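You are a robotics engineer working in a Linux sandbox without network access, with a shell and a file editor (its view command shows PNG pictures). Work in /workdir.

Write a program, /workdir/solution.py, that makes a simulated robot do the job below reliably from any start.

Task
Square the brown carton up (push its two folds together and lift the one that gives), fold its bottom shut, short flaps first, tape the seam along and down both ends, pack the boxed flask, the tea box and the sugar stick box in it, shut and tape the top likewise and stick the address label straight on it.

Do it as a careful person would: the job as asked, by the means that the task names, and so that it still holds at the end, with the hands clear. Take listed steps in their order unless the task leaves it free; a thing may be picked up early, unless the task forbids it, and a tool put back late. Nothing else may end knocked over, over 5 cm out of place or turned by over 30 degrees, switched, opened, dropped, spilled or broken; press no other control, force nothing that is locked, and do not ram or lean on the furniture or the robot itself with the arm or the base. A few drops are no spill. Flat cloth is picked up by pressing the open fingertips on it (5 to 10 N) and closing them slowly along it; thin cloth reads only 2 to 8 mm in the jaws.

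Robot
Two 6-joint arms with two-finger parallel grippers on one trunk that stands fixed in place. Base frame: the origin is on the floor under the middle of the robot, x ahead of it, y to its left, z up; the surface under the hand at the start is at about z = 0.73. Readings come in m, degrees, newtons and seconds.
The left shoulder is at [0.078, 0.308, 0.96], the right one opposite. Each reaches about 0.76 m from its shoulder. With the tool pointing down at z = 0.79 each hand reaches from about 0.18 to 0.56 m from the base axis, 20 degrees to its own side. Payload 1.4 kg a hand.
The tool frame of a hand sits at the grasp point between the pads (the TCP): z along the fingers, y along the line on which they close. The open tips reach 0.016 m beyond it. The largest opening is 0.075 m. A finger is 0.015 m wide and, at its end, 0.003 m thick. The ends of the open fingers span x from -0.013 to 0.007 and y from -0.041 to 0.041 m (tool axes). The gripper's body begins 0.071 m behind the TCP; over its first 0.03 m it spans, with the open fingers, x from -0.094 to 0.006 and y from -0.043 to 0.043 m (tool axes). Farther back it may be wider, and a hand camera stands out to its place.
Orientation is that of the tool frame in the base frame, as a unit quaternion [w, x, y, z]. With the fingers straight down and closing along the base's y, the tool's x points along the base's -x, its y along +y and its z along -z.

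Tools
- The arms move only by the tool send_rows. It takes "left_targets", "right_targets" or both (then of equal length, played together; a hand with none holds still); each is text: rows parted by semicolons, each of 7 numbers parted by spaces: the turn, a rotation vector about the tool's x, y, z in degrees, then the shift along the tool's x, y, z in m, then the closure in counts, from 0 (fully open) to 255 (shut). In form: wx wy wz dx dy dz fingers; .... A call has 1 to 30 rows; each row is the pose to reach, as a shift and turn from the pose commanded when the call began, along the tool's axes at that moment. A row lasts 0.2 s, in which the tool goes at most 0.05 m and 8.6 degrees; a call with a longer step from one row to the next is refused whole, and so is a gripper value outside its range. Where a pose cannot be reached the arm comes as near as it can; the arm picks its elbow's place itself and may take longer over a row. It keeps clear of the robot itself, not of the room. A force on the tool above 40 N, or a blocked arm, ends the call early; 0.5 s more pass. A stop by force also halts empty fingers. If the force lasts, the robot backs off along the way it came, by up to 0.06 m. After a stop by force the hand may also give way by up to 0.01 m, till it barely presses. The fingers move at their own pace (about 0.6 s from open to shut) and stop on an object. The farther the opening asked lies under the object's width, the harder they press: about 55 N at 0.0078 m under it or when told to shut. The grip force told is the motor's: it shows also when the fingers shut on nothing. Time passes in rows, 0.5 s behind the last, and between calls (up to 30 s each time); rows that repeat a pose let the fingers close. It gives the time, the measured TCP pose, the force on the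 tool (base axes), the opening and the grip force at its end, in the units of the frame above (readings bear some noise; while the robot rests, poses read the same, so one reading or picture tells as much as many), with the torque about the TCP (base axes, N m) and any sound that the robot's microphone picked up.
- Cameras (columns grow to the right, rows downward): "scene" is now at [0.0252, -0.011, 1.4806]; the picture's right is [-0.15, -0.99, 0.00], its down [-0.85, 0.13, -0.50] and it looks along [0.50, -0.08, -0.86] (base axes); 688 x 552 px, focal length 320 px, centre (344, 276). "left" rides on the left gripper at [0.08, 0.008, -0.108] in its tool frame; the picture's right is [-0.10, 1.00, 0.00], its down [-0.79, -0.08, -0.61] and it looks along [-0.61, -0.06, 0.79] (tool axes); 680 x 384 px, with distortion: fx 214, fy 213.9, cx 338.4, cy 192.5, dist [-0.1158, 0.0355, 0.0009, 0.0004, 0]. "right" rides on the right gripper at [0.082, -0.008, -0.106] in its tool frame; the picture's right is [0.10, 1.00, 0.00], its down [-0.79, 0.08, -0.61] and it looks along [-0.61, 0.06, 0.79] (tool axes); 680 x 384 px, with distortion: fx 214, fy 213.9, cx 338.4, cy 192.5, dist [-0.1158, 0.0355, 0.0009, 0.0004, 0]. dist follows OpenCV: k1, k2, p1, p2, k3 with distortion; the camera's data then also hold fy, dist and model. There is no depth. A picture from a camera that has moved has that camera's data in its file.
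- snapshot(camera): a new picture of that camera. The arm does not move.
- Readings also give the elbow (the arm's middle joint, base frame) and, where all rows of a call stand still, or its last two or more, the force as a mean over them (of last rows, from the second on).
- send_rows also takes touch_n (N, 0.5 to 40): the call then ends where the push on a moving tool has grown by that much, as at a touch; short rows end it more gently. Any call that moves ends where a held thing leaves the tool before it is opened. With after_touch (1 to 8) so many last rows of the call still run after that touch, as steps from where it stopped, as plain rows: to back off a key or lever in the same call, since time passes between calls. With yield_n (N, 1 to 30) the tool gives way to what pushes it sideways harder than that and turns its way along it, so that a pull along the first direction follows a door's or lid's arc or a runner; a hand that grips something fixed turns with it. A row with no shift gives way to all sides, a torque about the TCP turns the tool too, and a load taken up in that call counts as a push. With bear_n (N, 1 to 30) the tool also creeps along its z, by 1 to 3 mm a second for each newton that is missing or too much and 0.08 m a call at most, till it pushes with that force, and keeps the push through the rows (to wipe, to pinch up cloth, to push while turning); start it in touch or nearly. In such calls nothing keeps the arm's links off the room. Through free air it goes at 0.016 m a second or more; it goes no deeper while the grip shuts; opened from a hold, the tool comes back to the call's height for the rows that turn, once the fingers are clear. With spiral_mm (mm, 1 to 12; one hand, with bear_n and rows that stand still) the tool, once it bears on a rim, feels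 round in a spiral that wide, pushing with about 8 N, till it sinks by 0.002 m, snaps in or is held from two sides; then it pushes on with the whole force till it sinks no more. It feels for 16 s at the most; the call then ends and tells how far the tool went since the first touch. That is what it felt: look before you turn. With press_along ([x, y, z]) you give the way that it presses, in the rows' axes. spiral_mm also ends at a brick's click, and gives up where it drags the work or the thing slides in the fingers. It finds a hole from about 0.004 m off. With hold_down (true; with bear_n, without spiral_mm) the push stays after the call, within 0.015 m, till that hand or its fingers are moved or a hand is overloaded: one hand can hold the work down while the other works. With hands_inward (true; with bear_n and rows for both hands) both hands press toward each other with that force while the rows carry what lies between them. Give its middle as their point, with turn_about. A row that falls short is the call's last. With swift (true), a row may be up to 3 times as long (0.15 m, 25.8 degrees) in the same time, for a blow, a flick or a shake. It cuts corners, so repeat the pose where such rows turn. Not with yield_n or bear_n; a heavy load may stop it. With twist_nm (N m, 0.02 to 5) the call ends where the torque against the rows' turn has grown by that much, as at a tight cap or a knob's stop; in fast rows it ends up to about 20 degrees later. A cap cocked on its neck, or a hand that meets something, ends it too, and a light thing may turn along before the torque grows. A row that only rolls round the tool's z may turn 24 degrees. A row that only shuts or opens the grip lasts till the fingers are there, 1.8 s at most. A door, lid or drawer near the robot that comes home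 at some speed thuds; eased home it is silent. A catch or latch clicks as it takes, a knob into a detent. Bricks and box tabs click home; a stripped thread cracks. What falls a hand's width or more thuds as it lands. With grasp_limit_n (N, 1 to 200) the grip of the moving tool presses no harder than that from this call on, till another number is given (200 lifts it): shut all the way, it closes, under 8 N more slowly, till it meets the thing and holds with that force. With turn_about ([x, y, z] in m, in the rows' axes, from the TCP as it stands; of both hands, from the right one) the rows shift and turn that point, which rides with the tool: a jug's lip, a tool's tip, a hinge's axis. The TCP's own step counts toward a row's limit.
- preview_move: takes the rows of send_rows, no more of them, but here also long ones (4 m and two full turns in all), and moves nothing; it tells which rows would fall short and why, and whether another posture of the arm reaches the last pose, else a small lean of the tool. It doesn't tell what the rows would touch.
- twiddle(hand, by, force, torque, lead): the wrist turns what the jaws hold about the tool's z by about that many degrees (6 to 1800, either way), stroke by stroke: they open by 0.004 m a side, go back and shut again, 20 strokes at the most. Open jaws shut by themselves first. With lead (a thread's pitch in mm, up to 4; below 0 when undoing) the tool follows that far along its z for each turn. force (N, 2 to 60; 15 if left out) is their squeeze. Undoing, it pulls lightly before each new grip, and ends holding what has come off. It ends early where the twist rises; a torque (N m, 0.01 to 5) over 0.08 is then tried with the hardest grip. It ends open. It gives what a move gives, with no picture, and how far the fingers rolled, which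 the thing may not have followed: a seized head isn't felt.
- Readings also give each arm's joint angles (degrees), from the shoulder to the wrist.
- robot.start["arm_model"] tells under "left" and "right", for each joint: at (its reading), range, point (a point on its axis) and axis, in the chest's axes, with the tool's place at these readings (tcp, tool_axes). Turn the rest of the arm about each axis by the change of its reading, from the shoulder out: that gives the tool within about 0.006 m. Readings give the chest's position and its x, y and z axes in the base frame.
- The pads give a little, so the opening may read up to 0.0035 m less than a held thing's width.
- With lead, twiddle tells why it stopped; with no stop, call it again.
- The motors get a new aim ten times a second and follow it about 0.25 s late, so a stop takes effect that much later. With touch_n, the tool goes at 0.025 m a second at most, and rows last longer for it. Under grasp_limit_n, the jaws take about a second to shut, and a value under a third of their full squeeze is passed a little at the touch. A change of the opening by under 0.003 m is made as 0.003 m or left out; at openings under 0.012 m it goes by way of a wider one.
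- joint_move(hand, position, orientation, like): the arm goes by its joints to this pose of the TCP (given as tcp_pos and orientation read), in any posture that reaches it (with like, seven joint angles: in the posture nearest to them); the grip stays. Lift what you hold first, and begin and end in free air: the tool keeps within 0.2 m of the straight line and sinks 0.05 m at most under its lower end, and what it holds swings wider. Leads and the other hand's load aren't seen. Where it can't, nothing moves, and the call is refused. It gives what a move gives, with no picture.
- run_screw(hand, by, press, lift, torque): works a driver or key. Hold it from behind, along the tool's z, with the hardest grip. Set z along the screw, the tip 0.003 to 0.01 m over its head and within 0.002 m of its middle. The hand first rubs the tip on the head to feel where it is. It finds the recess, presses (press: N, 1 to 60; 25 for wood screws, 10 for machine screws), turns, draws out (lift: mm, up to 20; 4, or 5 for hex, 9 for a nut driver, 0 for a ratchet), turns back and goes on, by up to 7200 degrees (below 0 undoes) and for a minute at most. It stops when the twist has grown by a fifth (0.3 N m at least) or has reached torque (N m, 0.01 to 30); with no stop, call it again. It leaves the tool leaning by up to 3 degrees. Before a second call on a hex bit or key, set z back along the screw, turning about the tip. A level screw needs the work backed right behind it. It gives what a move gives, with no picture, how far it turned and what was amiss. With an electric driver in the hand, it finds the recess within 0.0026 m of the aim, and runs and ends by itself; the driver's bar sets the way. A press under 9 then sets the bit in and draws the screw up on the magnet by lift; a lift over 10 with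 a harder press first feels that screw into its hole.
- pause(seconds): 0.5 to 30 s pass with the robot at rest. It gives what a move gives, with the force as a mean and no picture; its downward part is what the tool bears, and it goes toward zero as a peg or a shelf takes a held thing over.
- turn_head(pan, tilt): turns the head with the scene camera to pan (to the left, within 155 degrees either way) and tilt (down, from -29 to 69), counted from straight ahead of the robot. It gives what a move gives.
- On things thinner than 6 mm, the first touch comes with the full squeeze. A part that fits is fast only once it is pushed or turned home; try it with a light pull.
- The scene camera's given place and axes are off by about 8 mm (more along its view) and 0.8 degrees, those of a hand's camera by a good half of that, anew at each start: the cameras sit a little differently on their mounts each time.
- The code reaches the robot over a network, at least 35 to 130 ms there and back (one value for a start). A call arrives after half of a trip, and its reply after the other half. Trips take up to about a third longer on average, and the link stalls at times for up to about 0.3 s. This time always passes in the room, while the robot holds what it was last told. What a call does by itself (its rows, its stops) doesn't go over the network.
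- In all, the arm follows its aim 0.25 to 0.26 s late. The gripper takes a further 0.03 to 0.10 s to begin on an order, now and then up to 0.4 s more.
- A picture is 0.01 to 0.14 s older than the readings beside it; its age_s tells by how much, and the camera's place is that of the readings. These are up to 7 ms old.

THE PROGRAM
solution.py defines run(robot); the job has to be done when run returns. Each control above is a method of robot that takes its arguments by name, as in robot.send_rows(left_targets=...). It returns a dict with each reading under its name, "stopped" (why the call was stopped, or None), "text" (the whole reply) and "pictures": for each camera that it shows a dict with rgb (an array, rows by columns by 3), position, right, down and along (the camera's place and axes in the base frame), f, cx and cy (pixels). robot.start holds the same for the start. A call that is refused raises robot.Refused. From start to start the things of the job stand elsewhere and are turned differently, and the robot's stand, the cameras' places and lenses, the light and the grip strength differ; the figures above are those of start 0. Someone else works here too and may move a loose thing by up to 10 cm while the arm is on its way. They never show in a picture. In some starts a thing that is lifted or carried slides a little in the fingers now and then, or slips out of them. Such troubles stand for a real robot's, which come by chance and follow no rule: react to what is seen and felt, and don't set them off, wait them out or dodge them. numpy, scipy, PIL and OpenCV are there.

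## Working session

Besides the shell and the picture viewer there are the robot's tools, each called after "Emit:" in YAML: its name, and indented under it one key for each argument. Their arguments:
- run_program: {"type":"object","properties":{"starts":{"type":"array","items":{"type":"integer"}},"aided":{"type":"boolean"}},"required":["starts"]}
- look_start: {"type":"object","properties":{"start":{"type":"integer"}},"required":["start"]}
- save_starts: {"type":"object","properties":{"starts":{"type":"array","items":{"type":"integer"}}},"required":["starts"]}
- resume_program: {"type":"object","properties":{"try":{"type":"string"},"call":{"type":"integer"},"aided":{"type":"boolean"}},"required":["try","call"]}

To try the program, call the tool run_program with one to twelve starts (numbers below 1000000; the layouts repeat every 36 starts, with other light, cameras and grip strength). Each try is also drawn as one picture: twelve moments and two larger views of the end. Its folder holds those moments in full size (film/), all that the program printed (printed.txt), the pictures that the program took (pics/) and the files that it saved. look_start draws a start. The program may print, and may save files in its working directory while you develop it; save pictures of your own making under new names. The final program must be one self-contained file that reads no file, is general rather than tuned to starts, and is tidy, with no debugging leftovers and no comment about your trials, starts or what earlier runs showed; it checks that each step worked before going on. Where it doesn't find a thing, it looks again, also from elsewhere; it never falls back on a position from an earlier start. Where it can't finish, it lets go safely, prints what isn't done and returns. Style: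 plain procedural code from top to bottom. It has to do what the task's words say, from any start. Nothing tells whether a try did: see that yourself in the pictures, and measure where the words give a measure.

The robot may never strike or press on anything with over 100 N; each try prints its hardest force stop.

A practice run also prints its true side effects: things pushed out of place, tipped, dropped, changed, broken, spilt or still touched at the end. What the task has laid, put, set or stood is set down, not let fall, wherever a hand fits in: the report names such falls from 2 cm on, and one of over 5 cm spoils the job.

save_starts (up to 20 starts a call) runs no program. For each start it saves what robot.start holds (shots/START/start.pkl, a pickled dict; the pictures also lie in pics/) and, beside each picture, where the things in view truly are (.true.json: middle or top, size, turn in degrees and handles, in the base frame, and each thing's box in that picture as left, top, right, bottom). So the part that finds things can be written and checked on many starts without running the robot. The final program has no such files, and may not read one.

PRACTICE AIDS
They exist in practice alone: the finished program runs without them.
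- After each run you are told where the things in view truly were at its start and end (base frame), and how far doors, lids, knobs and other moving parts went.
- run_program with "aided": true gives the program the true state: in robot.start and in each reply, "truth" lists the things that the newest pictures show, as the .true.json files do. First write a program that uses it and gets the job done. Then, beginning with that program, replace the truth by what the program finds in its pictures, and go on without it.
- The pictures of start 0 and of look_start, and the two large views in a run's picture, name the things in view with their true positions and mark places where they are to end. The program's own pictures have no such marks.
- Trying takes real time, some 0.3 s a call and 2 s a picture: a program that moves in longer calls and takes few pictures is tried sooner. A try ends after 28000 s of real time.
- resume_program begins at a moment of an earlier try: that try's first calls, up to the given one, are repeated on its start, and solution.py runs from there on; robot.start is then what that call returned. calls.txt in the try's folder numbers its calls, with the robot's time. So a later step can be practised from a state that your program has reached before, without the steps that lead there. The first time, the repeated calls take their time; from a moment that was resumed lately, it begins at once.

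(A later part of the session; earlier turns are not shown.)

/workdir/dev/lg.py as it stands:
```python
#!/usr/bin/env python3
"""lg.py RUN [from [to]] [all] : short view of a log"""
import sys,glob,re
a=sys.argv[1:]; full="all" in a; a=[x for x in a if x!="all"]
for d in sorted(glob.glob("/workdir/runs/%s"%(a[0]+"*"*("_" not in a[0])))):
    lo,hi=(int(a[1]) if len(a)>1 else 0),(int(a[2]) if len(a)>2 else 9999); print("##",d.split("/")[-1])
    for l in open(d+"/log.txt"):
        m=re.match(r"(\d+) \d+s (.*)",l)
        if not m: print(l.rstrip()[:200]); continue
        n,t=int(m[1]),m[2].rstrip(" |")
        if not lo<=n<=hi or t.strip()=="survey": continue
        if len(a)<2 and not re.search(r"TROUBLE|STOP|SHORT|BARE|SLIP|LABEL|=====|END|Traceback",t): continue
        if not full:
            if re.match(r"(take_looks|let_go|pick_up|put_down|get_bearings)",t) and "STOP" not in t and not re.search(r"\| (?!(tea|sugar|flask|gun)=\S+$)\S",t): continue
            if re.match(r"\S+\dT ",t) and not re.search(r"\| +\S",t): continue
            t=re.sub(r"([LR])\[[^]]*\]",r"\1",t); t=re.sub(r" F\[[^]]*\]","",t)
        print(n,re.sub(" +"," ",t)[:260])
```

```bash
cd /workdir && python3 dev/lg.py 145_start205 222 312 all
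```

```text
## 145_start205
222 hold_shut:1854 |L e[1,1,-6] r1 F[-2,3,17] o43.7 |R[522,-159,982] e[0,2,-2] r1 F[-1,-1,-2] o0.0
223 hold_shut:1855T |L e[1,1,-6] r0 F[-2,2,16] o43.7 |R[202,-562,1018] e[2,-2,-2] r1 F[2,-3,2] o75.0
224  carton hold_shut:1857 bottom up 0.86 [464,-146] 61 sh-4 C=[416,-218,866,-30,90]
225 pick_up:1110T |L e[1,1,-6] r0 F[-3,2,16] o43.7 |R[413,-560,818] e[0,-1,2] r0 F[1,-1,-1] o75.0
226  find [gun 0.88 [418,-498] 65 err [-5,11] -1]
227 pick_up:1119 |L e[1,1,-6] r0 F[-2,2,17] o43.7 |R[415,-562,800] e[1,-2,4] r1 F[2,-2,0] o75.0
228 pick_up:1121 |L e[1,1,-6] r0 F[-3,2,16] o43.7 |R[413,-559,754] e[0,0,-2] r0 F[-1,2,1] o75.0
229 pick_up:1127 |L e[1,1,-6] r0 F[-3,1,16] o43.7 |R[415,-560,753] e[1,0,-3] r0 F[1,-1,1] o21.9 | gun=[417,-508,759,69,1]
230 pick_up:1133 |L e[1,1,-6] r0 F[-3,3,17] o43.7 |R[413,-559,823] e[-1,1,-8] r1 F[-4,5,-4] o21.9 | gun=[418,-509,828,69,0]
231  find [sugar 0.00 ]
231  find [tea 0.00 ]
231  find [flask 0.00 ]
232 start_strip:1964T |L e[1,1,-6] r0 F[-1,1,17] o43.7 |R[643,-242,1069] e[1,0,-5] r1 F[12,-3,-1] o21.9 | gun=[657,-260,1013,93,91]
233  SLIP [-4,0,-10] -1.4 err[-1,7,5] tilt 89.7 err[-5,0,1] tilt 91.1 true 91
234 start_strip:1966 |L e[1,1,-6] r0 F[-3,2,17] o43.7 |R[633,-225,1051] e[-1,1,-7] r1 F[7,-2,-2] o21.9 | gun=[646,-248,996,-172,89]
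235 meet_wall:1944 |L e[1,1,-6] r0 F[-2,2,16] o43.7 |R[618,-218,1059] e[1,-1,1] r0 F[4,-1,-3] o21.9 ro[-138,0,-59] | gun=[632,-241,1005,-30,90]
236 meet_wall:1946 |L e[1,1,-6] r1 F[-4,3,17] o43.7 |R[612,-214,1061] e[-5,2,2] r2 F[1,0,-6] o21.9 ro[-123,0,-56] | gun=[626,-238,1007,155,90]
237 meet_wall:1946 |L e[1,1,-6] r1 F[-2,3,16] o43.7 |R[612,-214,1061] e[-5,2,3] r2 F[6,-3,-2] o21.9 ro[-122,0,-55] | rip
238 meet_wall:1946 |L e[1,1,-6] r1 F[-3,2,17] o43.7 |R[612,-214,1058] e[-5,2,0] r2 F[10,-4,-2] o21.9 ro[-122,1,-59] | gun=[626,-238,1003,151,90]
239 meet_wall:1952 |L e[1,1,-6] r1 F[-2,2,16] o43.7 |R[598,-209,1098] e[-1,-2,3] r1 F[3,-2,-6] o21.9 ro[-120,0,-22] | gun=[616,-235,1046,-22,90] rip
240 mount_edge:1982 |L e[1,1,-6] r0 F[-2,1,17] o43.7 |R[563,-183,1122] e[-25,17,7] r9 F[2,-1,-2] o21.9 ro[-59,5,6] | gun=[577,-203,1069,135,91] rip
241 mount_edge:1987 |L e[1,1,-6] r0 F[-3,2,16] o43.7 |R[522,-167,1123] e[-6,3,-10] r4 F[6,-2,3] o21.9 ro[-44,-7,3] | gun=[540,-191,1076,-40,89] rip
242 run_strip:1996 |L e[1,1,-6] r0 F[-2,1,16] o43.7 |R[528,-169,1123] e[-8,1,-10] r3 F[-4,1,-3] o21.9 ro[-51,-6,3] | gun=[546,-193,1076,-41,89] rip
243 run_strip:1996 |L e[1,1,-6] r0 F[-2,3,17] o43.7 |R[534,-170,1123] e[-8,0,-10] r3 F[-3,0,-3] o21.9 ro[-57,-3,3] | gun=[552,-193,1076,-42,89]
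244 run_strip:1996 |L e[1,1,-6] r0 F[-2,2,15] o43.7 |R[541,-169,1124] e[-8,2,-9] r3 F[2,0,1] o21.9 ro[-63,0,4] | gun=[559,-193,1076,-43,89]
245 run_strip:1996 |L e[1,1,-6] r0 F[-3,2,16] o43.7 |R[547,-172,1124] e[-6,2,-9] r3 F[-5,0,-4] o21.9 ro[-70,1,4] | gun=[565,-194,1076,-43,89] rip
246 run_strip:1996 |L e[1,1,-6] r0 F[-3,2,17] o43.7 |R[552,-175,1124] e[-7,3,-9] r3 F[-2,1,-1] o21.9 ro[-75,1,4] | gun=[569,-197,1076,-41,89]
247 run_strip:1996 |L e[1,1,-6] r0 F[-2,2,16] o43.7 |R[557,-178,1124] e[-6,3,-9] r3 F[-3,1,-2] o21.9 ro[-81,1,4] | gun=[575,-200,1076,-40,89]
248 run_strip:1996 |L e[1,1,-6] r0 F[-3,2,17] o43.7 |R[562,-182,1124] e[-6,3,-9] r3 F[-6,2,-5] o21.9 ro[-88,1,4] | gun=[580,-203,1076,-40,89]
249 run_strip:1996 |L e[1,1,-6] r0 F[-3,2,16] o43.7 |R[568,-186,1124] e[-5,1,-8] r3 F[-3,0,-2] o21.9 ro[-95,0,4] | gun=[586,-208,1076,-39,89] rip
250 run_strip:1996 |L e[1,1,-6] r0 F[-3,2,17] o43.7 |R[573,-188,1124] e[-5,2,-8] r3 F[-6,1,-2] o21.9 ro[-101,0,4] | gun=[592,-210,1076,-39,89]
251 run_strip:2000 |L e[1,1,-6] r0 F[-3,2,18] o43.7 |R[534,-168,1124] e[-4,0,-9] r3 F[5,-2,3] o21.9 ro[-57,-1,4] | gun=[553,-192,1077,-40,89] rip
252 run_strip:2001 |L e[1,1,-6] r0 F[-2,2,16] o43.7 |R[503,-151,1122] e[-5,-1,-11] r3 F[-2,0,-2] o21.9 ro[-21,-3,2] | gun=[521,-175,1077,-42,89] rip
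253 run_strip:2003 |L[440,36,991] e[-1,-2,1] r1 F[2,-2,1] o0.0 |R e[-5,-1,-10] r3 F[0,0,1] o21.9
254 run_strip:2006 |R[412,-98,1119] e[-6,0,-10] r4 F[5,0,3] o21.9 ro[34,-1,0] | gun=[438,-126,1081,-34,88] rip,rip
255 run_strip:2006 |R[355,-66,1107] e[-6,0,-10] r3 F[2,0,2] o21.9 ro[56,0,-1] | gun=[388,-95,1078,-32,87] rip
256 run_strip:2006 |R[291,-28,1091] e[-4,2,-11] r3 F[2,0,2] o21.9 ro[97,3,-2] | gun=[327,-58,1070,-31,87] rip,rip
257 steady:1891 |L[486,-73,955] e[0,1,3] r0 F[2,-1,0] o0.0 |R e[-4,2,-11] r3 F[1,0,1] o21.9
258 steady:1892 |L[482,-71,935] e[-4,3,-1] r2 F[2,-1,5] o0.0 |R e[-4,2,-11] r3 F[1,1,2] o21.9
259 steady:1895 |L[484,-70,931] e[-2,4,-4] r1 F[-3,2,10] o0.0 |R e[-5,2,-11] r3 F[1,0,1] o21.9
260 end_strip:2019 |L e[-2,3,-4] r1 F[-2,1,11] o0.0 |R[268,-18,1085] e[-7,2,-9] r3 F[0,0,2] o21.9 ro[113,3,-3] | gun=[304,-47,1066,-29,88]
261 end_strip:2019 |L e[-2,3,-4] r1 F[-2,1,11] o0.0 |R[254,-18,1063] e[-11,-1,-30] r7 F[1,0,-3] o21.9 ro[131,-14,-27] | gun=[287,-49,1042,-33,84]
262 end_strip:2020 |L e[-2,3,-4] r1 F[-1,0,10] o0.0 |R[255,-7,1047] e[9,-10,3] r4 F[-2,1,-4] o21.9 ro[114,0,-30] | gun=[288,-39,1032,-32,88] C=[424,-224,866,-28,90] rip
263 end_strip:2024 |L e[-2,3,-4] r1 F[-1,0,11] o0.0 |R[255,-7,1048] e[9,-10,-2] r4 F[-3,1,-6] o21.9 ro[114,-1,-28]
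264 end_strip:2024 |L e[-2,3,-4] r1 F[-2,1,10] o0.0 |R[255,-7,1054] e[9,-10,-1] r4 F[-4,2,-6] o21.9 ro[114,-1,-21] | gun=[288,-39,1039,-32,88]
265 end_strip:2024 |L e[-2,3,-4] r1 F[-1,1,10] o0.0 |R[255,-7,1061] e[9,-11,0] r5 F[-2,1,-5] o21.9 ro[113,-1,-14] | gun=[288,-38,1046,-32,88]
266 end_strip:2028 |L e[-2,3,-4] r1 F[-1,0,11] o0.0 |R[263,-1,1064] e[16,-6,50] r10 F[-6,1,5] o21.9 ro[102,30,-7] | gun=[299,-31,1053,-25,97] rip
267 end_strip:2029 |L e[-2,3,-4] r1 F[-1,1,11] o0.0 |R[306,-39,1102] e[13,2,58] r13 F[-5,2,0] o21.9 ro[101,37,-3] | gun=[338,-59,1074,-14,100]
268 end_strip:2030 |L e[-2,3,-4] r1 F[-2,0,10] o0.0 |R[266,-40,1086] e[0,-1,3] r1 F[1,-2,-7] o21.9 ro[158,-14,-27] | gun=[293,-66,1053,-29,89]
269 end_strip:2031 |L e[-2,3,-4] r1 F[0,1,11] o0.0 |R[298,-48,1163] e[-2,1,3] r1 F[-2,-1,-8] o21.9 ro[159,-5,43] | gun=[320,-68,1123,-30,89]
270 run_strip:2011 |L[433,43,991] e[1,0,0] r0 F[3,-1,0] o0.0 |R e[-2,0,3] r1 F[0,0,-6] o21.9
271 put_down:1144T |R[497,-536,980] e[0,0,0] r0 F[0,0,0] o0.0 | gun=[683,-566,759,133,0] snap,thud STOP stopped in row 23 (right hand): the held thing left the tool; the commanded pose is now the measured one
273 let_go:1199 |L[397,64,1049] e[1,0,-3] r0 F[-3,1,-3] o15.0 | in=[466,-146,911,-28,0]
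274 let_go:1199 |R[469,-534,1050] e[1,1,-2] r0 F[-1,2,-2] o15.0
276 stand_back:2496T |L[200,561,1018] e[0,1,-2] r0 F[1,0,-2] o74.7
278 stand_back:2496T |R[203,-558,1019] e[3,2,-1] r1 F[1,-1,2] o75.0
279  carton recognise_carton:974 bottom up 0.88 [471,-150] 62 sh-1 err [5,-4] 0 bottom up:0.86 bottom up:0.88
279 ===== 3 shut and tape the bottom real 633s
280  carton prepare:2437 bottom up 0.88 [471,-150] 62 sh-1 err [5,-4] 0
281  survey [gun 0.74 [674,-565] 135] [flask 0.74 [256,417] 90 err [-2,2] 1] [tea 0.73 [373,363] 80 err [-2,1] -1] [sugar 0.77 [497,312] -18 err [-1,1] -0]
281  plan lift=[480,-170]46(0.4) 0.7s
282  carton missing_tape:2051 bottom up 0.88 [471,-150] 62 sh-2 err [5,-4] 0
283  BARE 10
284 missing_tape:2053T |R[648,-241,960] e[0,1,3] r0 F[4,-2,1] o75.0
285  BARE 2
286 missing_tape:2055T |R[200,-559,1018] e[0,1,-2] r0 F[1,0,-2] o75.0
288 lead_gun:1255T |R[586,-412,825] e[0,-4,3] r0 F[2,0,1] o75.0
289 lead_gun:1256 |R[591,-412,786] e[0,1,1] r0 F[-1,1,2] o75.0
290 lead_gun:1258 |R[611,-433,763] e[-2,1,4] r1 F[-3,1,1] o75.0
291 lead_gun:1259 |R[612,-434,763] e[0,0,4] r1 F[0,0,2] o38.4 | gun=[686,-564,759,138,0]
292 lead_gun:1260 |R[566,-423,753] e[0,0,0] r0 F[-6,0,1] o6.9 | gun=[686,-553,759,154,0] STOP stopped in row 5 (right hand): the held thing left the tool; the commanded pose is now the measured one
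294 let_go:1199 |R[535,-391,814] e[1,0,1] r0 F[4,0,-1] o22.1
296 stand_back:2496T |R[201,-559,1016] e[1,1,-4] r0 F[0,2,-2] o74.7
297  carton recognise_carton:974 bottom up 0.88 [471,-149] 62 sh-1 err [5,-3] 0 bottom up:0.86 bottom up:0.88
297 ===== 3 shut and tape the bottom real 666s
298  carton prepare:2437 bottom up 0.88 [471,-149] 62 sh-1 err [5,-3] 0
299  survey [gun 0.76 [679,-548] 151]
299  plan lift=[480,-170]46(0.4) 0.7s
300  carton missing_tape:2051 bottom up 0.88 [471,-150] 62 sh-1 err [5,-4] 0
301  BARE 10
302 missing_tape:2053T |R[648,-243,957] e[0,-1,0] r0 F[-3,1,0] o74.7
303  BARE 2
304 missing_tape:2055T |R[200,-562,1020] e[0,-2,0] r0 F[1,-1,1] o74.7
306 lead_gun:1255T |R[554,-423,835] e[1,0,5] r0 F[4,-1,1] o74.7
307 lead_gun:1256 |R[557,-425,796] e[0,1,4] r0 F[-4,0,0] o74.7
308 lead_gun:1258 |R[575,-436,755] e[-3,1,-4] r0 F[-4,2,1] o74.7
309 lead_gun:1259 |R[577,-436,755] e[-1,1,-4] r0 F[-2,1,3] o23.9
310 lead_gun:1260 |R[528,-426,753] e[0,0,0] r0 F[1,-1,0] o4.6 | gun=[680,-543,759,159,0] STOP stopped in row 6 (right hand): the held thing left the tool; the commanded pose is now the measured one
312 let_go:1199 |R[501,-410,822] e[3,0,0] r0 F[3,-2,-2] o20.0
```

```bash
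cd /workdir && cat src/1_arm.py
```

```text
"""Sets up a flat carton, tapes its bottom, packs three boxes, tapes its top and labels it.

Lengths are in metres, angles in degrees, forces in newtons, all in the robot's base frame unless said otherwise.
"""
import re
from contextlib import suppress
from itertools import product

import cv2
import numpy as np
from scipy.ndimage import map_coordinates
from scipy.spatial.transform import Rotation

X, Y, Z = np.eye(3)
TABLE = 0.73
HANDS = ("left", "right")
SIDE = {"left": 1.0, "right": -1.0}
CHANCE = np.random.default_rng(0)

STATE = {}   # the robot, its last reply and what has been learnt about the cameras and the table
ARMS = {}    # for each hand: its calibration, the way it was last sent to and what it holds
THINGS = {}  # for each thing on the table: the middle of its footprint, its yaw and its size
PLAN = {}    # for each stage of the job: the place on the table at which the arms can do it
DONE = set()


class Trouble(Exception):
    """A step did not work."""


def check(worked, complaint):
    if not worked:
        raise Trouble(complaint)


# ---------------------------------------------------------------- geometry

def cos(degrees):
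    return np.cos(np.radians(degrees))


def sin(degrees):
    return np.sin(np.radians(degrees))


def heading(degrees):
    return np.array([cos(degrees), sin(degrees), 0.0])


def wrap(degrees, period=360):
    return (degrees + period / 2) % period - period / 2


def turn(axis, degrees):
    x, y, z = axis
    cross = np.array([[0, -z, y], [z, 0, -x], [-y, x, 0]])
    angle = np.radians(degrees)[..., None, None]
    return np.eye(3) + np.sin(angle) * cross + (1 - np.cos(angle)) * (cross @ cross)


def rotvec(axes):
    return Rotation.from_matrix(axes).as_rotvec(degrees=True)


def tool(yaw, pitch, roll=0.0):
    """Axes of a tool that points along `yaw`, `pitch` below the level, with its camera underneath."""
    return turn(Z, yaw) @ turn(Y, pitch - 90) @ np.diag([-1.0, 1, -1]) @ turn(Z, roll)


def on_table(x, y):
    return np.array([x, y, TABLE])


def block(centre, size):
    return np.array([[x, y, z] for x in (-0.5, 0.5) for y in (-0.5, 0.5) for z in (-0.5, 0.5)]) * size + centre


def posed(parts, x, y, yaw):
    axes = turn(Z, yaw)
    return [on_table(x, y) + part @ axes.T for part in parts]


def blend(one, other, part):
    """The place, a middle and a yaw, part of the way from one to another."""
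    return one[0] + (other[0] - one[0]) * part, one[1] + (other[1] - one[1]) * part


def apart(one, other):
    """How far two places differ, with a degree counted as two millimetres."""
    return np.hypot(np.linalg.norm((one[0] - other[0])[:2]), 0.002 * wrap(one[1] - other[1], 180))


def gap(one, other):
    """The gap between the footprints of two things; negative where they overlap."""
    sides = [turn(Z, yaw)[:2, :2] for _, yaw, _ in (one, other)]
    normals = np.hstack(sides).T
    extent = sum(np.abs(normals @ axes) @ np.asarray(thing[2][:2]) / 2 for axes, thing in zip(sides, (one, other)))
    return (np.abs(normals @ (one[0] - other[0])[:2]) - extent).max()


# ---------------------------------------------------------------- the arms

LIMITS = np.array([[-148, 173], [-88, 118], [2, 175], [-88, 88], [2, 178], [-118, 118]], float)
SAFE_LIMITS = LIMITS + [[0, 0], [0, 0], [18, 0], [0, 0], [0, 0], [0, 0]]
STIFFNESS = np.array([80.0, 80, 80, 10, 10, 10])
FELL_SHORT = " hand out of reach, approached as far as the arm can"
TIP = np.array([0, 0, 0.016])
WIDE = 0.075
HAND_BALLS = np.array([[-0.003, 0, 0.006, 0.011], [-0.01, 0, -0.018, 0.02], [-0.02, 0, -0.042, 0.03], [-0.058, 0, -0.052, 0.028],
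                       [-0.015, 0.025, -0.08, 0.026], [-0.015, -0.025, -0.08, 0.026], [-0.072, 0.025, -0.08, 0.026],
                       [-0.072, -0.025, -0.08, 0.026], [-0.044, 0, -0.12, 0.038], [-0.044, 0, -0.165, 0.04],
                       [0.08, 0, -0.108, 0.022], [0.035, 0, -0.11, 0.015]])
TRUNK = [(on_table(0.04, 0), 0, (0.256, 0.86, 0.14)), (on_table(0, 0), 0, (0.14, 0.14, 0.8)),
         (on_table(0.06, 0.3), 0, (0.1, 0.1, 0.28)), (on_table(0.06, -0.3), 0, (0.1, 0.1, 0.28))]


def root(hand):
    return np.array([0.06, 0.3 * SIDE[hand], 0.96]) + ARMS[hand]["shift"]


def forward(hand, q):
    """Shoulder, elbow, wrist, wrist centre and TCP at these joint angles, and the tool's axes."""
    s, q = -SIDE[hand], np.transpose(q)
    r1 = turn(Z, s * q[0])
    r2 = r1 @ turn(Y, q[1])
    r3 = r2 @ turn(Y, q[2] - 90)
    r4 = r3 @ turn(Y, q[3] - 90)
    r6 = r4 @ turn(X, -s * (q[4] - 90)) @ turn(Z, -s * q[5])
    links = [r1 @ [0.02, 0, 0], r2 @ [0, 0, 0.264], r3 @ [0.245, 0, 0.06], r4 @ [0, 0, -0.074], r6 @ [-0.044, 0, -0.1663]]
    return root(hand) + np.cumsum(links, axis=0), r6 @ np.diag([-1.0, 1, -1])


def inverse(hand, p, R):
    """Joint angles for this pose, and how many degrees (or millimetres of stretch) are left to the arm's limits."""
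    s = -SIDE[hand]
    wrist = p - R @ [0.044, 0, 0.1663] - root(hand)
    yaw = np.degrees(np.arctan2(wrist[1], wrist[0]))
    local = turn(Z, -yaw) @ R @ np.diag([-1.0, 1, -1])
    pitch = wrap(np.degrees(np.arctan2(local[2, 2], -local[0, 2])) - 90) + 90
    side = np.degrees(np.arcsin(np.clip(-local[1, 2], -1, 1)))
    a = np.hypot(wrist[0], wrist[1]) - 0.02 - 0.074 * cos(pitch)
    b = wrist[2] + 0.074 * sin(pitch)
    upper, lower = 0.264, np.hypot(0.245, 0.06)
    d = min(np.hypot(a, b), 0.997 * (upper + lower))
    q2 = 90 - np.degrees(np.arctan2(b, a) + np.arccos(np.clip((upper ** 2 + d ** 2 - lower ** 2) / (2 * upper * d), -1, 1)))
    q3 = np.degrees(np.arccos(np.clip((d ** 2 - upper ** 2 - lower ** 2) / (2 * upper * lower), -1, 1)) + np.arctan2(0.06, 0.245))
    roll = (turn(Y, pitch - 90) @ turn(X, side)).T @ local
    q = np.array([s * yaw, q2, q3, pitch - q2 - q3 + 90, 90 - s * side, -s * np.degrees(np.arctan2(roll[1, 0], roll[0, 0]))])
    return q, min(spare(hand, q), (upper + lower - np.hypot(a, b)) * 1000)


def spare(hand, q):
    read = q - ARMS[hand]["offset"]
    return min((read - LIMITS[:, 0]).min(), (LIMITS[:, 1] - read).min())


def wind_up(hand, q, wrench):
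    """How far the soft joints give while the hand exerts this force and torque. An arm that gives much more counts as blocked."""
    if not wrench.any():
        return np.zeros(6)
    points, R = forward(hand, q)
    s = -SIDE[hand]
    across = turn(Z, s * q[0]) @ Y
    ahead = turn(Z, s * q[0]) @ turn(Y, q[1] + q[2] + q[3] - 180) @ X
    axes = np.array([s * Z, across, across, across, -s * ahead, s * R[:, 2]])
    levers = points[4] - np.vstack([root(hand), points[[0, 1, 2, 3, 3]]])
    give = np.degrees((np.cross(axes, levers) @ wrench[:3] + axes @ wrench[3:]) / STIFFNESS)
    return give * 17 / max(np.linalg.norm(give @ axes), 17)


def way(p, R, width=None, push=(0, 0, 0), at=None, twist=(0, 0, 0)):
    """A true pose of the TCP, the opening, and what the hand exerts there: `push` at the point `at`, and `twist`."""
    p, push = np.array(p, float), np.array(push, float)
    return p, R, width, np.r_[push, twist + np.cross(np.zeros(3) if at is None else at - p, push)]


def read_pose(hand):
    w, x, y, z = STATE["last"][hand + "_orientation"]
    return np.array(STATE["last"][hand + "_tcp_pos"]), Rotation.from_quat([x, y, z, w]).as_matrix()


def joints(hand):
    p, R = read_pose(hand)
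    return inverse(hand, p + ARMS[hand]["shift"], R)[0] + ARMS[hand]["offset"]


def pose(hand):
    points, R = forward(hand, joints(hand))
    return points[4], R


def point_of(hand, spot):
    p, R = pose(hand)
    return p + R @ spot


def lag(hand):
    """How far the TCP is from where it was sent."""
    return pose(hand)[0] - ARMS[hand]["way"][0]


def skew(hand):
    """By how much the tool is turned from where it was sent."""
    return np.linalg.norm(rotvec(pose(hand)[1] @ ARMS[hand]["way"][1].T))


def opening(hand):
    return STATE["last"][hand + "_opening"]


def command(hand, p, R, wrench):
    """The pose to send so that the soft arm truly stands at (p, R) while it exerts the wrench."""
    q, margin = inverse(hand, p, R)
    check(margin > -25, "the %s arm doesn't reach" % hand)
    points, axes = forward(hand, np.clip(q - ARMS[hand]["offset"] + ARMS[hand]["trim"] + wind_up(hand, q, wrench), *SAFE_LIMITS.T))
    return points[4] - ARMS[hand]["shift"], axes


def trim(*hands):
    """From now on, aims further by what the joints lag behind."""
    for hand in hands:
        behind = inverse(hand, *ARMS[hand]["way"][:2])[0] - joints(hand)
        ARMS[hand]["trim"] = np.clip(ARMS[hand]["trim"] + behind, -3, 3)


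def untrim(*hands):
    for hand in hands:
        ARMS[hand]["trim"] = np.zeros(6)


def rows_for(paths, speed, spin):
    """Rows that take the hands along their paths: the number of the way that each leads to, and each hand's aim."""
    rows, aims = [], {hand: ARMS[hand]["aim"] for hand in paths}
    for k, ways in enumerate(zip(*paths.values())):
        legs = {}
        for hand, (p, R, _, wrench) in zip(paths, ways):
            (p0, R0), (p1, R1) = aims[hand], command(hand, p, R, wrench)
            legs[hand], aims[hand] = (p0, R0, p1 - p0, rotvec(R0.T @ R1)), (p1, R1)
        seconds = max(max(np.linalg.norm(shift) / speed, np.linalg.norm(swing) / spin) for _, _, shift, swing in legs.values())
        count = max(1, int(np.ceil(seconds / 0.2 - 1e-6)))
        for part in np.arange(1, count + 1) / count:
            rows.append((k, {hand: (p0 + shift * part, R0 @ Rotation.from_rotvec(swing * part, degrees=True).as_matrix())
                             for hand, (p0, R0, shift, swing) in legs.items()}))
    return rows


def follow(paths, speed=0.2, spin=40.0, **options):
    """Plays equally long lists of ways for the given hands, together. A way that falls short is left for the next one."""
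    paths = {hand: [(p, R, ARMS[hand]["way"][2] if width is None else width, wrench) for p, R, width, wrench in path] for hand, path in paths.items()}
    rows = rows_for(paths, speed, spin)
    while rows:
        count = int(np.ceil(len(rows) / np.ceil(len(rows) / 30)))
        chunk, rows, texts = rows[:count], rows[count:], {}
        for hand, path in paths.items():
            p0, R0 = ARMS[hand]["aim"]
            texts[hand + "_targets"] = "; ".join("%.3f %.3f %.3f %.5f %.5f %.5f %d" % (
                *rotvec(R0.T @ aims[hand][1]), *(R0.T @ (aims[hand][0] - p0)), round(255 * (1 - path[k][2] / WIDE))) for k, aims in chunk)
        STATE["last"] = STATE["robot"].send_rows(**texts, **options)
        short = {hand: re.match(r"row (\d+)", STATE["last"].get(hand + FELL_SHORT, "")) for hand in paths}
        k, aims = chunk[min([int(found[1]) for found in short.values() if found] + [count]) - 1]
        for hand, path in paths.items():
            ARMS[hand].update(way=path[k], aim=aims[hand])
        if STATE["last"]["stopped"] or any(gone_limp(hand) for hand in HANDS):
            resume_after_stop(paths)
            raise Trouble(STATE["last"]["stopped"] or "an arm has gone limp")
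        if any(short.values()):
            for hand in paths:
                if short[hand]:
                    ARMS[hand].update(aim=command(hand, *pose(hand), paths[hand][k][3]), adrift=True)
                paths[hand] = paths[hand][k + 1:]
            rows = rows_for(paths, speed, spin)


def settle(hand):
    """After a stop or a short row the hand's aim is known only roughly. A joint move, in free air, sets it anew."""
    p, R = ARMS[hand]["aim"]
    if ARMS[hand]["adrift"]:
        with suppress(STATE["robot"].Refused):
            STATE["last"] = STATE["robot"].joint_move(hand=hand, position=p.tolist(), like=list(STATE["last"][hand + "_joint angles"]),
                                                      orientation=np.roll(Rotation.from_matrix(R).as_quat(), 1).tolist())
            ARMS[hand]["adrift"] = False


def gone_limp(hand):
    """Whether an empty hand stands far from its aim and yet presses on nothing."""
    given = np.linalg.norm(rotvec(read_pose(hand)[1] @ ARMS[hand]["aim"][1].T))
    force, torque = (np.linalg.norm(STATE["last"][hand + reading]) for reading in ("_wrist_force", "_moment"))
    return given > 12 and force < 4 and torque < 0.3 and not ARMS[hand]["held"] and ARMS[hand]["way"][3].any()


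def resume_after_stop(moving):
    """A stop leaves both hands limp where they stand."""
    for hand in HANDS:
        ARMS[hand].update(aim=read_pose(hand), adrift=True)
        if "(%s hand): the held thing left" % hand in str(STATE["last"]["stopped"]):
            ARMS[hand]["held"] = []
        if hand in moving:
            ARMS[hand]["way"] = way(*pose(hand), ARMS[hand]["way"][2])
            untrim(hand)


def move(hand, *path, **options):
    follow({hand: path}, **options)


def both(*makers, **options):
    follow({hand: [make(hand) for make in makers] for hand in HANDS}, **options)


def body(hand, q, width, held):
    """Middles and radii of balls that cover the forearm, the hand and what it holds."""
    (_, elbow, wrist, centre, tcp), R = forward(hand, q)
    ahead = np.cross(centre - wrist, turn(Z, -SIDE[hand] * np.transpose(q)[0]) @ Y)
    spread = np.array([0, width / 2, 0, 0])
    balls = np.vstack([HAND_BALLS[:3] + spread, HAND_BALLS[:3] - spread, HAND_BALLS[3:], *held])
    arm = [np.linspace(elbow, wrist, 6, axis=-2), np.linspace(centre, centre + 0.6 * ahead, 2, axis=-2)]
    middles = np.concatenate(arm + [tcp[..., None, :] + balls[:, :3] @ np.swapaxes(R, -1, -2)], axis=-2)
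    return middles, np.r_[np.full(8, 0.042), balls[:, 3]]


def present_body(hand):
    return body(hand, joints(hand), opening(hand), ARMS[hand]["held"])


def room(middles, radii, things):
    """How far balls keep from the trunk and from the things. A fourth figure in a size tells how far the front leans back."""
    gaps = []
    for centre, yaw, size in TRUNK + list(things):
        local = (middles - centre) @ turn(Z, yaw)
        d = np.abs(local) - np.multiply(size[:3], (0.5, 0.5, 1))
        gaps.append(np.linalg.norm(np.maximum(d, 0), axis=-1) + np.minimum(d.max(-1), 0))
        if len(size) > 3:
            gaps[-1] = np.maximum(gaps[-1], (local + size[0] / 2 * X) @ (sin(size[3]) * Z - cos(size[3]) * X))
    return (np.min(gaps, axis=0) - radii).min(-1)


def obstacles(*but):
    return [thing for name, thing in THINGS.items() if name not in but]


def route(hand, start, end):
    """Joint angles to pass so that the arm keeps clear of the table, the things and the other arm, with its wrist ahead of its shoulder."""
    others, sizes = present_body("left" if hand == "right" else "right")
    things, ends = obstacles(), np.array([start, end])

    def clearance(q):
        middles, radii = body(hand, q, ARMS[hand]["way"][2], ARMS[hand]["held"])
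        between = (np.linalg.norm(middles[..., None, :] - others, axis=-1) - sizes).min(-1) - 0.01
        ahead = ((middles[..., 6, :] - root(hand)) * (turn(Z, -SIDE[hand] * q[:, 0]) @ X)).sum(-1) - 0.06
        return np.min([room(middles, radii, things), (np.minimum(between, middles[..., 2] - TABLE) - radii).min(-1), ahead], axis=0)

    tight = clearance(ends)

    def free(a, b, margin=0.03):
        q = np.linspace(a, b, int(np.abs(b - a).max() / 2.5) + 2)
        need = np.minimum((tight + 0.001 * np.abs(q[:, None] - ends).max(-1)).min(-1), margin) - 0.003
        return (clearance(q) >= need).all()

    def scattered(q, by):
        return np.clip(q + CHANCE.normal(size=6) * by, LIMITS[:, 0] + [8, 8, 25, 8, 8, 8], LIMITS[:, 1] - 8)

    def length(a, b, c):
        middles = body(hand, np.vstack([np.linspace(a, b, 5), np.linspace(b, c, 5)]), 0, ARMS[hand]["held"])[0]
        return np.linalg.norm(np.diff(middles, axis=0), axis=-1).sum()

    def drawn_tight(path):
        for i in CHANCE.permutation(list(range(1, len(path) - 1)) * 150):
            a, b, c = path[i - 1:i + 2]
            q = scattered(b + ((a + c) / 2 - b) * CHANCE.uniform(0, 0.4), CHANCE.uniform(0, 8))
            if length(a, q, c) < length(a, b, c) and free(a, q, 0.04) and free(q, c, 0.04):
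                path[i] = q
        return path[1:]

    trees = [[[start]], [[end]]]
    for k in range(2000):
        ours, theirs = trees[k % 2], trees[1 - k % 2]
        target = scattered(ends[k % 2], CHANCE.uniform(10, 50))
        path = min(ours, key=lambda branch: np.linalg.norm(branch[-1] - target))
        if k > 0:
            step = path[-1] + (target - path[-1]) * min(1, 30 / np.linalg.norm(target - path[-1]))
            if not free(path[-1], step):
                continue
            path = path + [step]
            ours.append(path)
        other = min(theirs, key=lambda branch: np.linalg.norm(branch[-1] - path[-1]))
        if free(path[-1], other[-1]):
            path = other + path[::-1] if k % 2 else path + other[::-1]
            short = [start]
            while len(path) > 1:
                path = path[next(i for i in range(len(path) - 1, 0, -1) if i == 1 or free(path[0], path[i])):]
                short.append(path[0])
            return drawn_tight(short)
    raise Trouble("the %s arm finds no free way" % hand)


def travel(hand, goal):
    """Takes a hand through free air to a way."""
    p, R, width, wrench = ARMS[hand]["way"]
    if goal[2] is not None:
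        width = goal[2]
        ARMS[hand]["way"] = p, R, width, wrench
    q = [inverse(hand, p, R)[0]]
    for via in route(hand, q[0], inverse(hand, *goal[:2])[0]):
        q += list(np.linspace(q[-1], via, int(np.abs(via - q[-1]).max() * 2) + 2)[1:])
    points, axes = forward(hand, np.array(q))
    steps = np.maximum(np.linalg.norm(np.diff(points[4], axis=0), axis=1) / 0.036,
                       np.linalg.norm(rotvec(np.swapaxes(axes[:-1], 1, 2) @ axes[1:]), axis=1) / 7.2)
    rows = np.flatnonzero(np.diff(np.floor(np.cumsum(steps)))) + 1
    untrim(hand)
    settle(hand)
    move(hand, *[(points[4][i], axes[i], width, wrench) for i in rows], goal, speed=0.23, spin=42)
    if np.linalg.norm(lag(hand)) > 0.04:
        ARMS[hand].update(way=way(*pose(hand), width), aim=read_pose(hand), adrift=True)
        raise Trouble("the %s hand doesn't get there" % hand)
    settle(hand)


def resting(hand):
    """A way aside, out of the scene camera's view of the table."""
    return way([0.2, 0.56 * SIDE[hand], 1.02], tool(45 * SIDE[hand], 70), WIDE)


def at_rest(hand):
    return np.linalg.norm(pose(hand)[0] - resting(hand)[0]) < 0.03


def rest(*hands):
    for hand in hands:
        if not at_rest(hand):
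            check(not ARMS[hand]["held"], "the %s hand isn't free" % hand)
            travel(hand, resting(hand))


def arms_apart(left, right):
    """How far the arms keep from each other in the postures that they are sent to for these ways."""
    bodies = []
    for hand, (p, R, width, wrench) in zip(HANDS, (left, right)):
        q = inverse(hand, p, R)[0]
        bodies.append(body(hand, q + wind_up(hand, q, wrench), width, ()))
    (middles, radii), (others, sizes) = bodies
    return (np.linalg.norm(middles[:, None] - others, axis=-1) - radii[:, None] - sizes).min()


def ease(hand, ways, things, held=()):
    """How well ways suit the arm's reach and the room between the things: 1 is ample, below 0 they don't fit."""
    worst = 1.0
    for p, R, width, wrench in ways:
        q, margin = inverse(hand, p, R)
        if margin < -10:
            return margin / 10
        middles, radii = body(hand, q, width, held)
        camera = (p + R @ HAND_BALLS[10, :3])[2] - HAND_BALLS[10, 3] - TABLE
        worst = min(worst, margin / 10, spare(hand, q + wind_up(hand, q, wrench)) / 10, min(room(middles, radii, things), camera) / 0.02)
    return worst
```

```bash
cd /workdir && cat src/3_things.py
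```

```text
# ---------------------------------------------------------------- moving loose things

# A grasp is a thing's name with the TCP's place and the tool's axes in the thing's own frame.
WEIGHT = {"flask": 2.5, "tea": 0.7, "sugar": 1.0, "gun": 3.8}
GUN_BALLS = np.array([[0.033, 0.0075, 0.029, 0.06], [0.1, -0.035, 0.029, 0.036], [0.135, -0.045, 0.029, 0.03],
                      [-0.09, -0.018, 0.029, 0.02], [-0.135, -0.018, 0.029, 0.02]])
HANDLE = np.array([-0.052, -0.018, 0.026])
FOR_TAPING = ("gun", HANDLE, tool(180, 105))


def box_grasp(name, pitch, ahead):
    return name, np.array([ahead, 0, THINGS[name][2][2] - 0.004]), tool(0, pitch)


def holding(grasp, origin, axes, width=0.0, borne=1.0, push=(0, 0, 0), at=(0, 0, 0)):
    """The way that puts a grasped thing's frame at `origin`, bears part of its weight and pushes at its point `at`."""
    name, spot, grip = grasp
    weight, balance = borne * WEIGHT[name] * Z, np.array([0.02 * (name == "gun"), 0, 0.025])
    twist = np.cross(axes @ (balance - spot), weight) + np.cross(axes @ (at - spot), push)
    return way(origin + axes @ spot, axes @ grip, width, weight + push, twist=twist)


def over(grasp, place, rise, width=0.0, borne=0.0):
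    return holding(grasp, place[0] + rise * Z, turn(Z, place[1]), width, borne)


def cover(grasp, size=None):
    """Balls, in the tool's axes, that cover a grasped thing."""
    name, spot, grip = grasp
    balls = GUN_BALLS
    if name in BOXES:
        length, width, height = size
        balls = np.array([[x, 0, height / 2, 0.65 * width] for x in np.linspace(-0.5, 0.5, 4) * (length - width)])
    return [np.c_[(balls[:, :3] - spot) @ grip, balls[:, 3]]]


def grasp_ease(hand, grasp, place, things):
    return ease(hand, [over(grasp, place, rise, WIDE) for rise in (0, 0.075)], things)


def hovering(hand, place):
    """The way in which a held thing hangs over a place; higher if something tall stands close by."""
    ways = [over(ARMS[hand]["grasp"], place, rise, borne=1) for rise in (0.075, 0.11)]
    return max(ways, key=lambda option: ease(hand, [option], obstacles(), ARMS[hand]["held"]))


def pick_up(hand, grasp, yaw):
    """Takes a thing, whose yaw is counted as `yaw`, and lifts it a little."""
    name = grasp[0]
    place = THINGS[name] = (THINGS[name][0], yaw, THINGS[name][2])
    hover = max(0.06, place[2][2] - grasp[1][2] + 0.025)
    travel(hand, over(grasp, place, hover, WIDE))
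    view = look(hand)
    if find(name, view) and apart(place, THINGS[name]) < (0.022 if name == "gun" else 0.015):
        place = blend(place, (THINGS[name][0], yaw + wrap(THINGS[name][1] - yaw, 180)), 0 if name == "gun" else 0.6)
    else:
        rest(hand)
        survey(name, close_view=view)
        check(apart(place, THINGS[name]) < 0.012 and THINGS[name][2] == place[2], "the %s was moved" % name)
        travel(hand, over(grasp, place, hover, WIDE))
    move(hand, over(grasp, place, 0.04, WIDE), speed=0.06)
    trim(hand)
    move(hand, over(grasp, place, 0, WIDE), speed=0.06)
    if lag(hand)[2] > 0.006:
        trim(hand)
        move(hand, over(grasp, place, 0, WIDE), speed=0.06)
    STATE["awkward"] = name if lag(hand)[2] > 0.01 else None
    check(not STATE["awkward"], "the fingers don't get down beside the " + name)
    move(hand, over(grasp, place, 0), grasp_limit_n=200 if name == "gun" else 14)
    check(opening(hand) > 0.015, "the %s isn't in the jaws" % name)
    length, width, height = THINGS.pop(name)[2]
    if name in BOXES and abs(opening(hand) + 0.001 - height) < abs(opening(hand) + 0.001 - width):
        width, height = height, width
    ARMS[hand].update(held=cover(grasp, (length, width, height)), grasp=grasp, source=(*place[:2], (length, width, height)))
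    move(hand, over(grasp, place, 0.01, borne=1), hovering(hand, place), speed=0.08)
    glance()


def vacant(place, size):
    return all(gap((*place[:2], size), THINGS[name]) > 0.003 for name in BOXES if name in THINGS)


def put_down(hand, place, leeway=0.012):
    """Sets down what a hand holds, unless that touches something more than `leeway` too early."""
    grasp = ARMS[hand]["grasp"]
    travel(hand, hovering(hand, place))
    glance()
    check(vacant(place, ARMS[hand]["source"][2]), "something lies where the %s is to go" % grasp[0])
    trim(hand)
    move(hand, over(grasp, place, 0.015, borne=1), speed=0.08)
    if lag(hand)[2] > leeway:
        move(hand, hovering(hand, place), speed=0.08)
        raise Trouble("the %s doesn't get down to the table" % grasp[0])
    move(hand, over(grasp, place, 0, borne=1), over(grasp, place, -0.004), speed=0.05)
    width = min(opening(hand) + 0.025, WIDE)
    ARMS[hand]["held"] = []
    THINGS[grasp[0]] = (*place[:2], ARMS[hand]["source"][2])
    move(hand, over(grasp, place, 0, width))
    move(hand, over(grasp, place, 0.07, width), speed=0.1)


def put_back(hand):
    """Sets down what a hand holds where it came from, or on the nearest free spot, even if it hangs askew in the fingers."""
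    (centre, yaw, size), grasp, things = ARMS[hand]["source"], ARMS[hand]["grasp"], obstacles()
    spots = [(centre + distance * heading(angle), yaw + more) for distance in np.arange(0, 0.2, 0.03) for more in (0, -30, 30) for angle in range(0, 360, 45)]
    spot = max(spots, key=lambda spot: min(0.2, clear((*spot, np.minimum(size, (0.2, 0.1, 0.1))), things, 0.015) + 0.2, grasp_ease(hand, grasp, spot, things)))
    put_down(hand, spot, 0.05)


def lay_flat(name):
    """Takes a box that stands on its end from the side, and lays it down."""
    centre, yaw, (*sides, length) = THINGS[name]
    things, high = obstacles(name), max(length / 2, 0.08)

    def grasp(quarters, pitch):
        return name, np.array([0.006 - sides[quarters % 2] / 2, 0, high]), tool(0, pitch)

    def rating(option):
        hand, quarters, pitch = option
        return grasp_ease(hand, grasp(quarters, pitch), (centre, yaw + 90 * quarters), things) - pitch / 50 + 3 * SIDE[hand] * centre[1]

    hand, quarters, pitch = max(product(HANDS, range(4), (12, 20, 28)), key=rating)
    THINGS[name] = centre, yaw + 90 * quarters, (sides[quarters % 2], sides[1 - quarters % 2], length)
    pick_up(hand, grasp(quarters, pitch), THINGS[name][1])
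    size = length, *sorted(sides, key=lambda side: abs(opening(hand) + 0.001 - side))
    lying = name, np.array([high - length / 2, 0, size[2] / 2 - grasp(quarters, pitch)[1][0]]), tool(0, pitch + 90)
    ARMS[hand].update(held=cover(lying, size), grasp=lying, source=(centre, yaw + 90 * quarters, size))
    put_back(hand)
    rest(hand)
    survey(name)


def let_go(hand):
    """Sets down what a hand holds, or opens it, and draws it back."""
    untrim(hand)
    if ARMS[hand]["held"] and opening(hand) > 0.015:
        put_back(hand)
    else:
        (p, R), width = pose(hand), min(opening(hand) + 0.015, WIDE)
        ARMS[hand]["held"] = []
        move(hand, *[way(p, R, width)] * 3, way(p - 0.06 * R[:, 2] + 0.02 * Z, R, width), speed=0.08)


def gun_grasp(start, goal, things):
    """How well the gun can be carried from one place to another, and the best grasp for that."""
    best = -np.inf, None
    for axes in [tool(0, pitch) for pitch in (65, 55, 72, 45, 38)] + [tool(180, pitch) for pitch in (105, 90, 75)]:
        rating = min(grasp_ease("right", ("gun", HANDLE, axes), place, things) for place in (start, goal))
        if rating > best[0]:
            best = rating, ("gun", HANDLE, axes)
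    return best


def leading(hold, part, turned, tip, width=0.0):
    """The right hand on the gun, which is part of the way to its working place, turned, and tipped over about its length.
    The hold is a spot on the gun, the end to which the hand points, and the hand's pitch, swing and lean."""
    (centre, yaw, _), (roll, droop), (spot, end, pitch, swing, lean) = THINGS["gun"], STATE["attitude"], hold
    grip = gun_frame((0, 0, 0), roll, droop)[1].T @ turn(Z, swing) @ turn(X, lean) @ tool(end, pitch)
    x = *(centre + part * (PLAN["gun"][0] + 0.04 * X - centre))[:2], yaw + turned
    middle, axes = gun_frame(x, roll + tip, np.interp(abs(tip), (0, 55, 84), (droop, 0, 19)))
    p, R = middle + axes @ spot, axes @ grip
    lowest = (p + R @ TIP)[2] - abs(R[2, 1]) * (width / 2 + 0.003)
    return way(p + max(TABLE + 0.003 - lowest, 0) * Z, R, width)


def best_stroke():
    """The hold on the gun's handle or roller, and the stroke, that gain most. The hand may be askew, to reach further."""
    (centre, yaw, _), (roll, droop), things = THINGS["gun"], STATE["attitude"], obstacles("gun")
    middle, axes = gun_frame((0, 0, 0), roll, droop)
    parts = [middle - TABLE * Z + part @ axes.T for part in (ROLL, NOSE)]
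    bulk = [(centre + turn(Z, yaw) @ (part.mean(0) * (1, 1, 0)), yaw, np.r_[np.ptp(part, axis=0)[:2], part[:, 2].max()] - 0.015) for part in parts]
    wanted = wrap(PLAN["gun"][1] - yaw)
    strokes = [(part, turned, 0) for part in (1, 0.6, 0.3) for turned in (part * wanted, part * (wanted - 360 * np.sign(wanted)), 0)
               if abs(turned) < 225 and abs(wrap(wanted - turned)) < abs(wanted) + 1]
    strokes += [(1, turned, {90: -55, 180: 84, 270: 55}[roll]) for turned in range(-175, 176, 25) if roll]
    spots = [(x, -0.018, 0) for x in (-0.075, -0.1, -0.13)] + [(0.1415, -0.0505, 0)]
    best = -np.inf, None, None
    for hold in product(spots, (0, 180), (42, 55, 70, 90, 105, 118), (0, -25, 25), (0, -25, 25, -48, 48)):
        roller = hold[0][0] > 0
        askew = abs(hold[3]) + abs(hold[4]) + 30 * roller
        reach = min(ease("right", [leading(hold, 0, 0, 0, WIDE)], things + bulk[:2 - roller]), 0.5)
        for part, turned, tip in strokes:
            gain = 0.15 * part + (0.6 - abs(turned) / 500 if tip else 0.15 * bool(turned)) - askew / 100 - abs(hold[0][0])
            if reach + gain > best[0] and not (askew and tip or roller and turned):
                p, R = leading(hold, part, turned, tip)[:2]
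                ways = [leading(hold, k * part, k * turned, 0) for k in (1, 0.5, 0.25, 0.75)]
                rating = min(reach, ease("right", ways + [way(p, R, 0.05), way(p - 0.07 * R[:, 2] + 0.02 * Z, R, 0.05)], things))
                best = max(best, (rating + gain, hold, (part, turned, tip)))
    check(best[0] > -2, "the gun lies out of reach")
    return best[1:]


def lead_gun():
    """Draws the gun over the table toward its working place, and there tips it on to its next side unless it lies flat."""
    hold, (part, turned, tip) = best_stroke()
    (p, R), steps = leading(hold, 0, 0, 0, WIDE)[:2], np.linspace(0.125, 1, 8)
    travel("right", way(p - 0.05 * R[:, 2] + 0.03 * Z, R, WIDE))
    move("right", way(p - 0.04 * R[:, 2], R), speed=0.08)
    trim("right")
    move("right", way(p, R), speed=0.06)
    move("right", leading(hold, 0, 0, 0, 0.055), leading(hold, 0, 0, 0), speed=0.03, grasp_limit_n=15 if any(hold[3:]) or hold[0][0] > 0 else 200)
    move("right", *[leading(hold, k * part, k * turned, 0) for k in steps], *[leading(hold, part, turned, k * tip) for k in steps], speed=0.06, spin=25)
    width = min(opening("right") + 0.03, WIDE)
    p, R = leading(hold, part, turned, tip, width)[:2]
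    THINGS["gun"] = blend(THINGS["gun"], PLAN["gun"], part)[0], THINGS["gun"][1] + turned, THINGS["gun"][2]
    move("right", *[way(p, R, width)] * 4, way(p - 0.08 * R[:, 2], R, width), speed=0.06)
    rest("right")


def shift_gun(goal):
    """Carries the gun to a place. If it lies too far out or not on its side plate, that is put right first."""
    for _ in range(8):
        rating, grasp = gun_grasp(THINGS["gun"], goal, obstacles("gun"))
        at_hand = apart(THINGS["gun"], PLAN["gun"]) < 0.07 and abs(wrap(THINGS["gun"][1] - PLAN["gun"][1])) < 90
        if STATE["attitude"] == ON_PLATE and (rating > 0.15 or at_hand):
            pick_up("right", grasp, THINGS["gun"][1])
            put_down("right", goal)
            rest("right")
            survey("gun")
            return
        lead_gun()
        survey("gun")
    raise Trouble("the gun can't be laid flat within reach")


def towing(box, hold, up, width=0.0):
    """A hand from above on a standing flap. The hold is the flap's number, the place along it, and the hand's swing and pitch."""
    flap, along, swing, pitch = hold
    outward = box[1] + 90 * (flap + 1)
    R, tip = tool(outward + swing, pitch), box[0] + turn(Z, outward) @ [(0.1218, 0.0868)[flap % 2], along, up]
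    return way(tip - R @ TIP, R, width)


def tow(place):
    """Draws the open carton by one of its flaps to a place, or as far toward it as one hold reaches."""
    start, things, goal = find_carton(), obstacles("carton"), on_rim(STATE["form"], place)

    def rating(option):
        hand, part, *hold = option
        return part + 0.2 * (hold[0] % 2) + min(0.6, ease(hand, [towing(box, hold, up, 0.05) for box in (start, blend(start, goal, part)) for up in (0.055, 0.12)], things))

    hand, part, *hold = max(product(HANDS, (1, 0.6), range(4), (0, -0.045, 0.045), (-90, 90), (75, 62, 90, 110, 125)), key=rating)
    goal = blend(start, goal, part)
    travel(hand, towing(start, hold, 0.125, 0.06))
    confirm_carton()
    move(hand, towing(start, hold, 0.058, 0.06), speed=0.08)
    move(hand, towing(start, hold, 0.058), grasp_limit_n=40)
    check(opening(hand) > 0.0012, "a flap isn't in the jaws")
    move(hand, *[towing(blend(start, goal, part), hold, 0.06) for part in np.linspace(0.1, 1, 10)], speed=0.06, spin=20)
    note_carton(STATE["form"], goal)
    move(hand, *[towing(goal, hold, up, 0.04) for up in (0.06, 0.06, 0.06, 0.125)], speed=0.08)
    rest(hand)
    return find_carton()


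def dragging(place, spot, rise=0.0, push=(0, 0, 0)):
    """Open fingertips on a spot of the carton's top: a point in the carton's frame, and the hand's swing."""
    *point, swing = spot
    R, tip = tool(place[1] + swing, 80), on_table(*place[0][:2]) + turn(Z, place[1]) @ point + rise * Z
    return way(tip - R @ TIP, R, WIDE, push, tip)


def drag(start, goal, spots, press):
    """Slides the carton over the table with fingertips pressed on each hand's spot. Only two hands can turn it."""
    def through(*stages, speed):
        follow({hand: [dragging(blend(start, goal, part), spot, rise, press * (0.45 * pull * pulls[hand] - down * Z))
                       for part, rise, down, pull in stages] for hand, spot in spots.items()}, speed=speed, spin=20)

    goal, pulls = blend(start, goal, 1 + min(0.4, 0.02 / len(spots) / apart(start, goal))), {}
    for hand, spot in spots.items():
        shift = dragging(goal, spot)[0] - dragging(start, spot)[0]
        pulls[hand] = shift / max(np.linalg.norm(shift), 0.02)
        travel(hand, dragging(start, spot, 0.05))
    confirm_carton()
    through((0, 0.015, 0, 0), speed=0.08)
    trim(*spots)
    through((0, 0, 0, 0), (0, 0, 1, 0), speed=0.05)
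    through(*[(part, 0, 1, 1) for part in (0, 0.25, 0.5, 0.75, 1)], speed=0.06)
    through((1, 0, 1, 0), (1, 0, 0, 0), (1, 0.06, 0, 0), speed=0.08)


def slide_to(goal):
    """Slides the shut carton to a place, unless it is near enough, and returns how it then stands."""
    box = find_carton(SHUT)
    for _ in range(3):
        if apart(box, (goal[0], box[1])) > 0.02:
            ends, spots = (box, (goal[0], box[1])), [(-0.6 * off, off, RIM[STATE["form"]] + 0.004, 0) for off in (0, 0.03, 0.06, 0.09)]
            spot = max(spots, key=lambda option: min(ease("right", [dragging(end, option, 0.06) for end in ends], obstacles("carton")), 0.3))
            drag(*ends, {"right": spot}, 8)
            note_carton(STATE["form"], (goal[0], box[1]), SHUT)
            rest("right")
            box = find_carton(SHUT)
    return box
```

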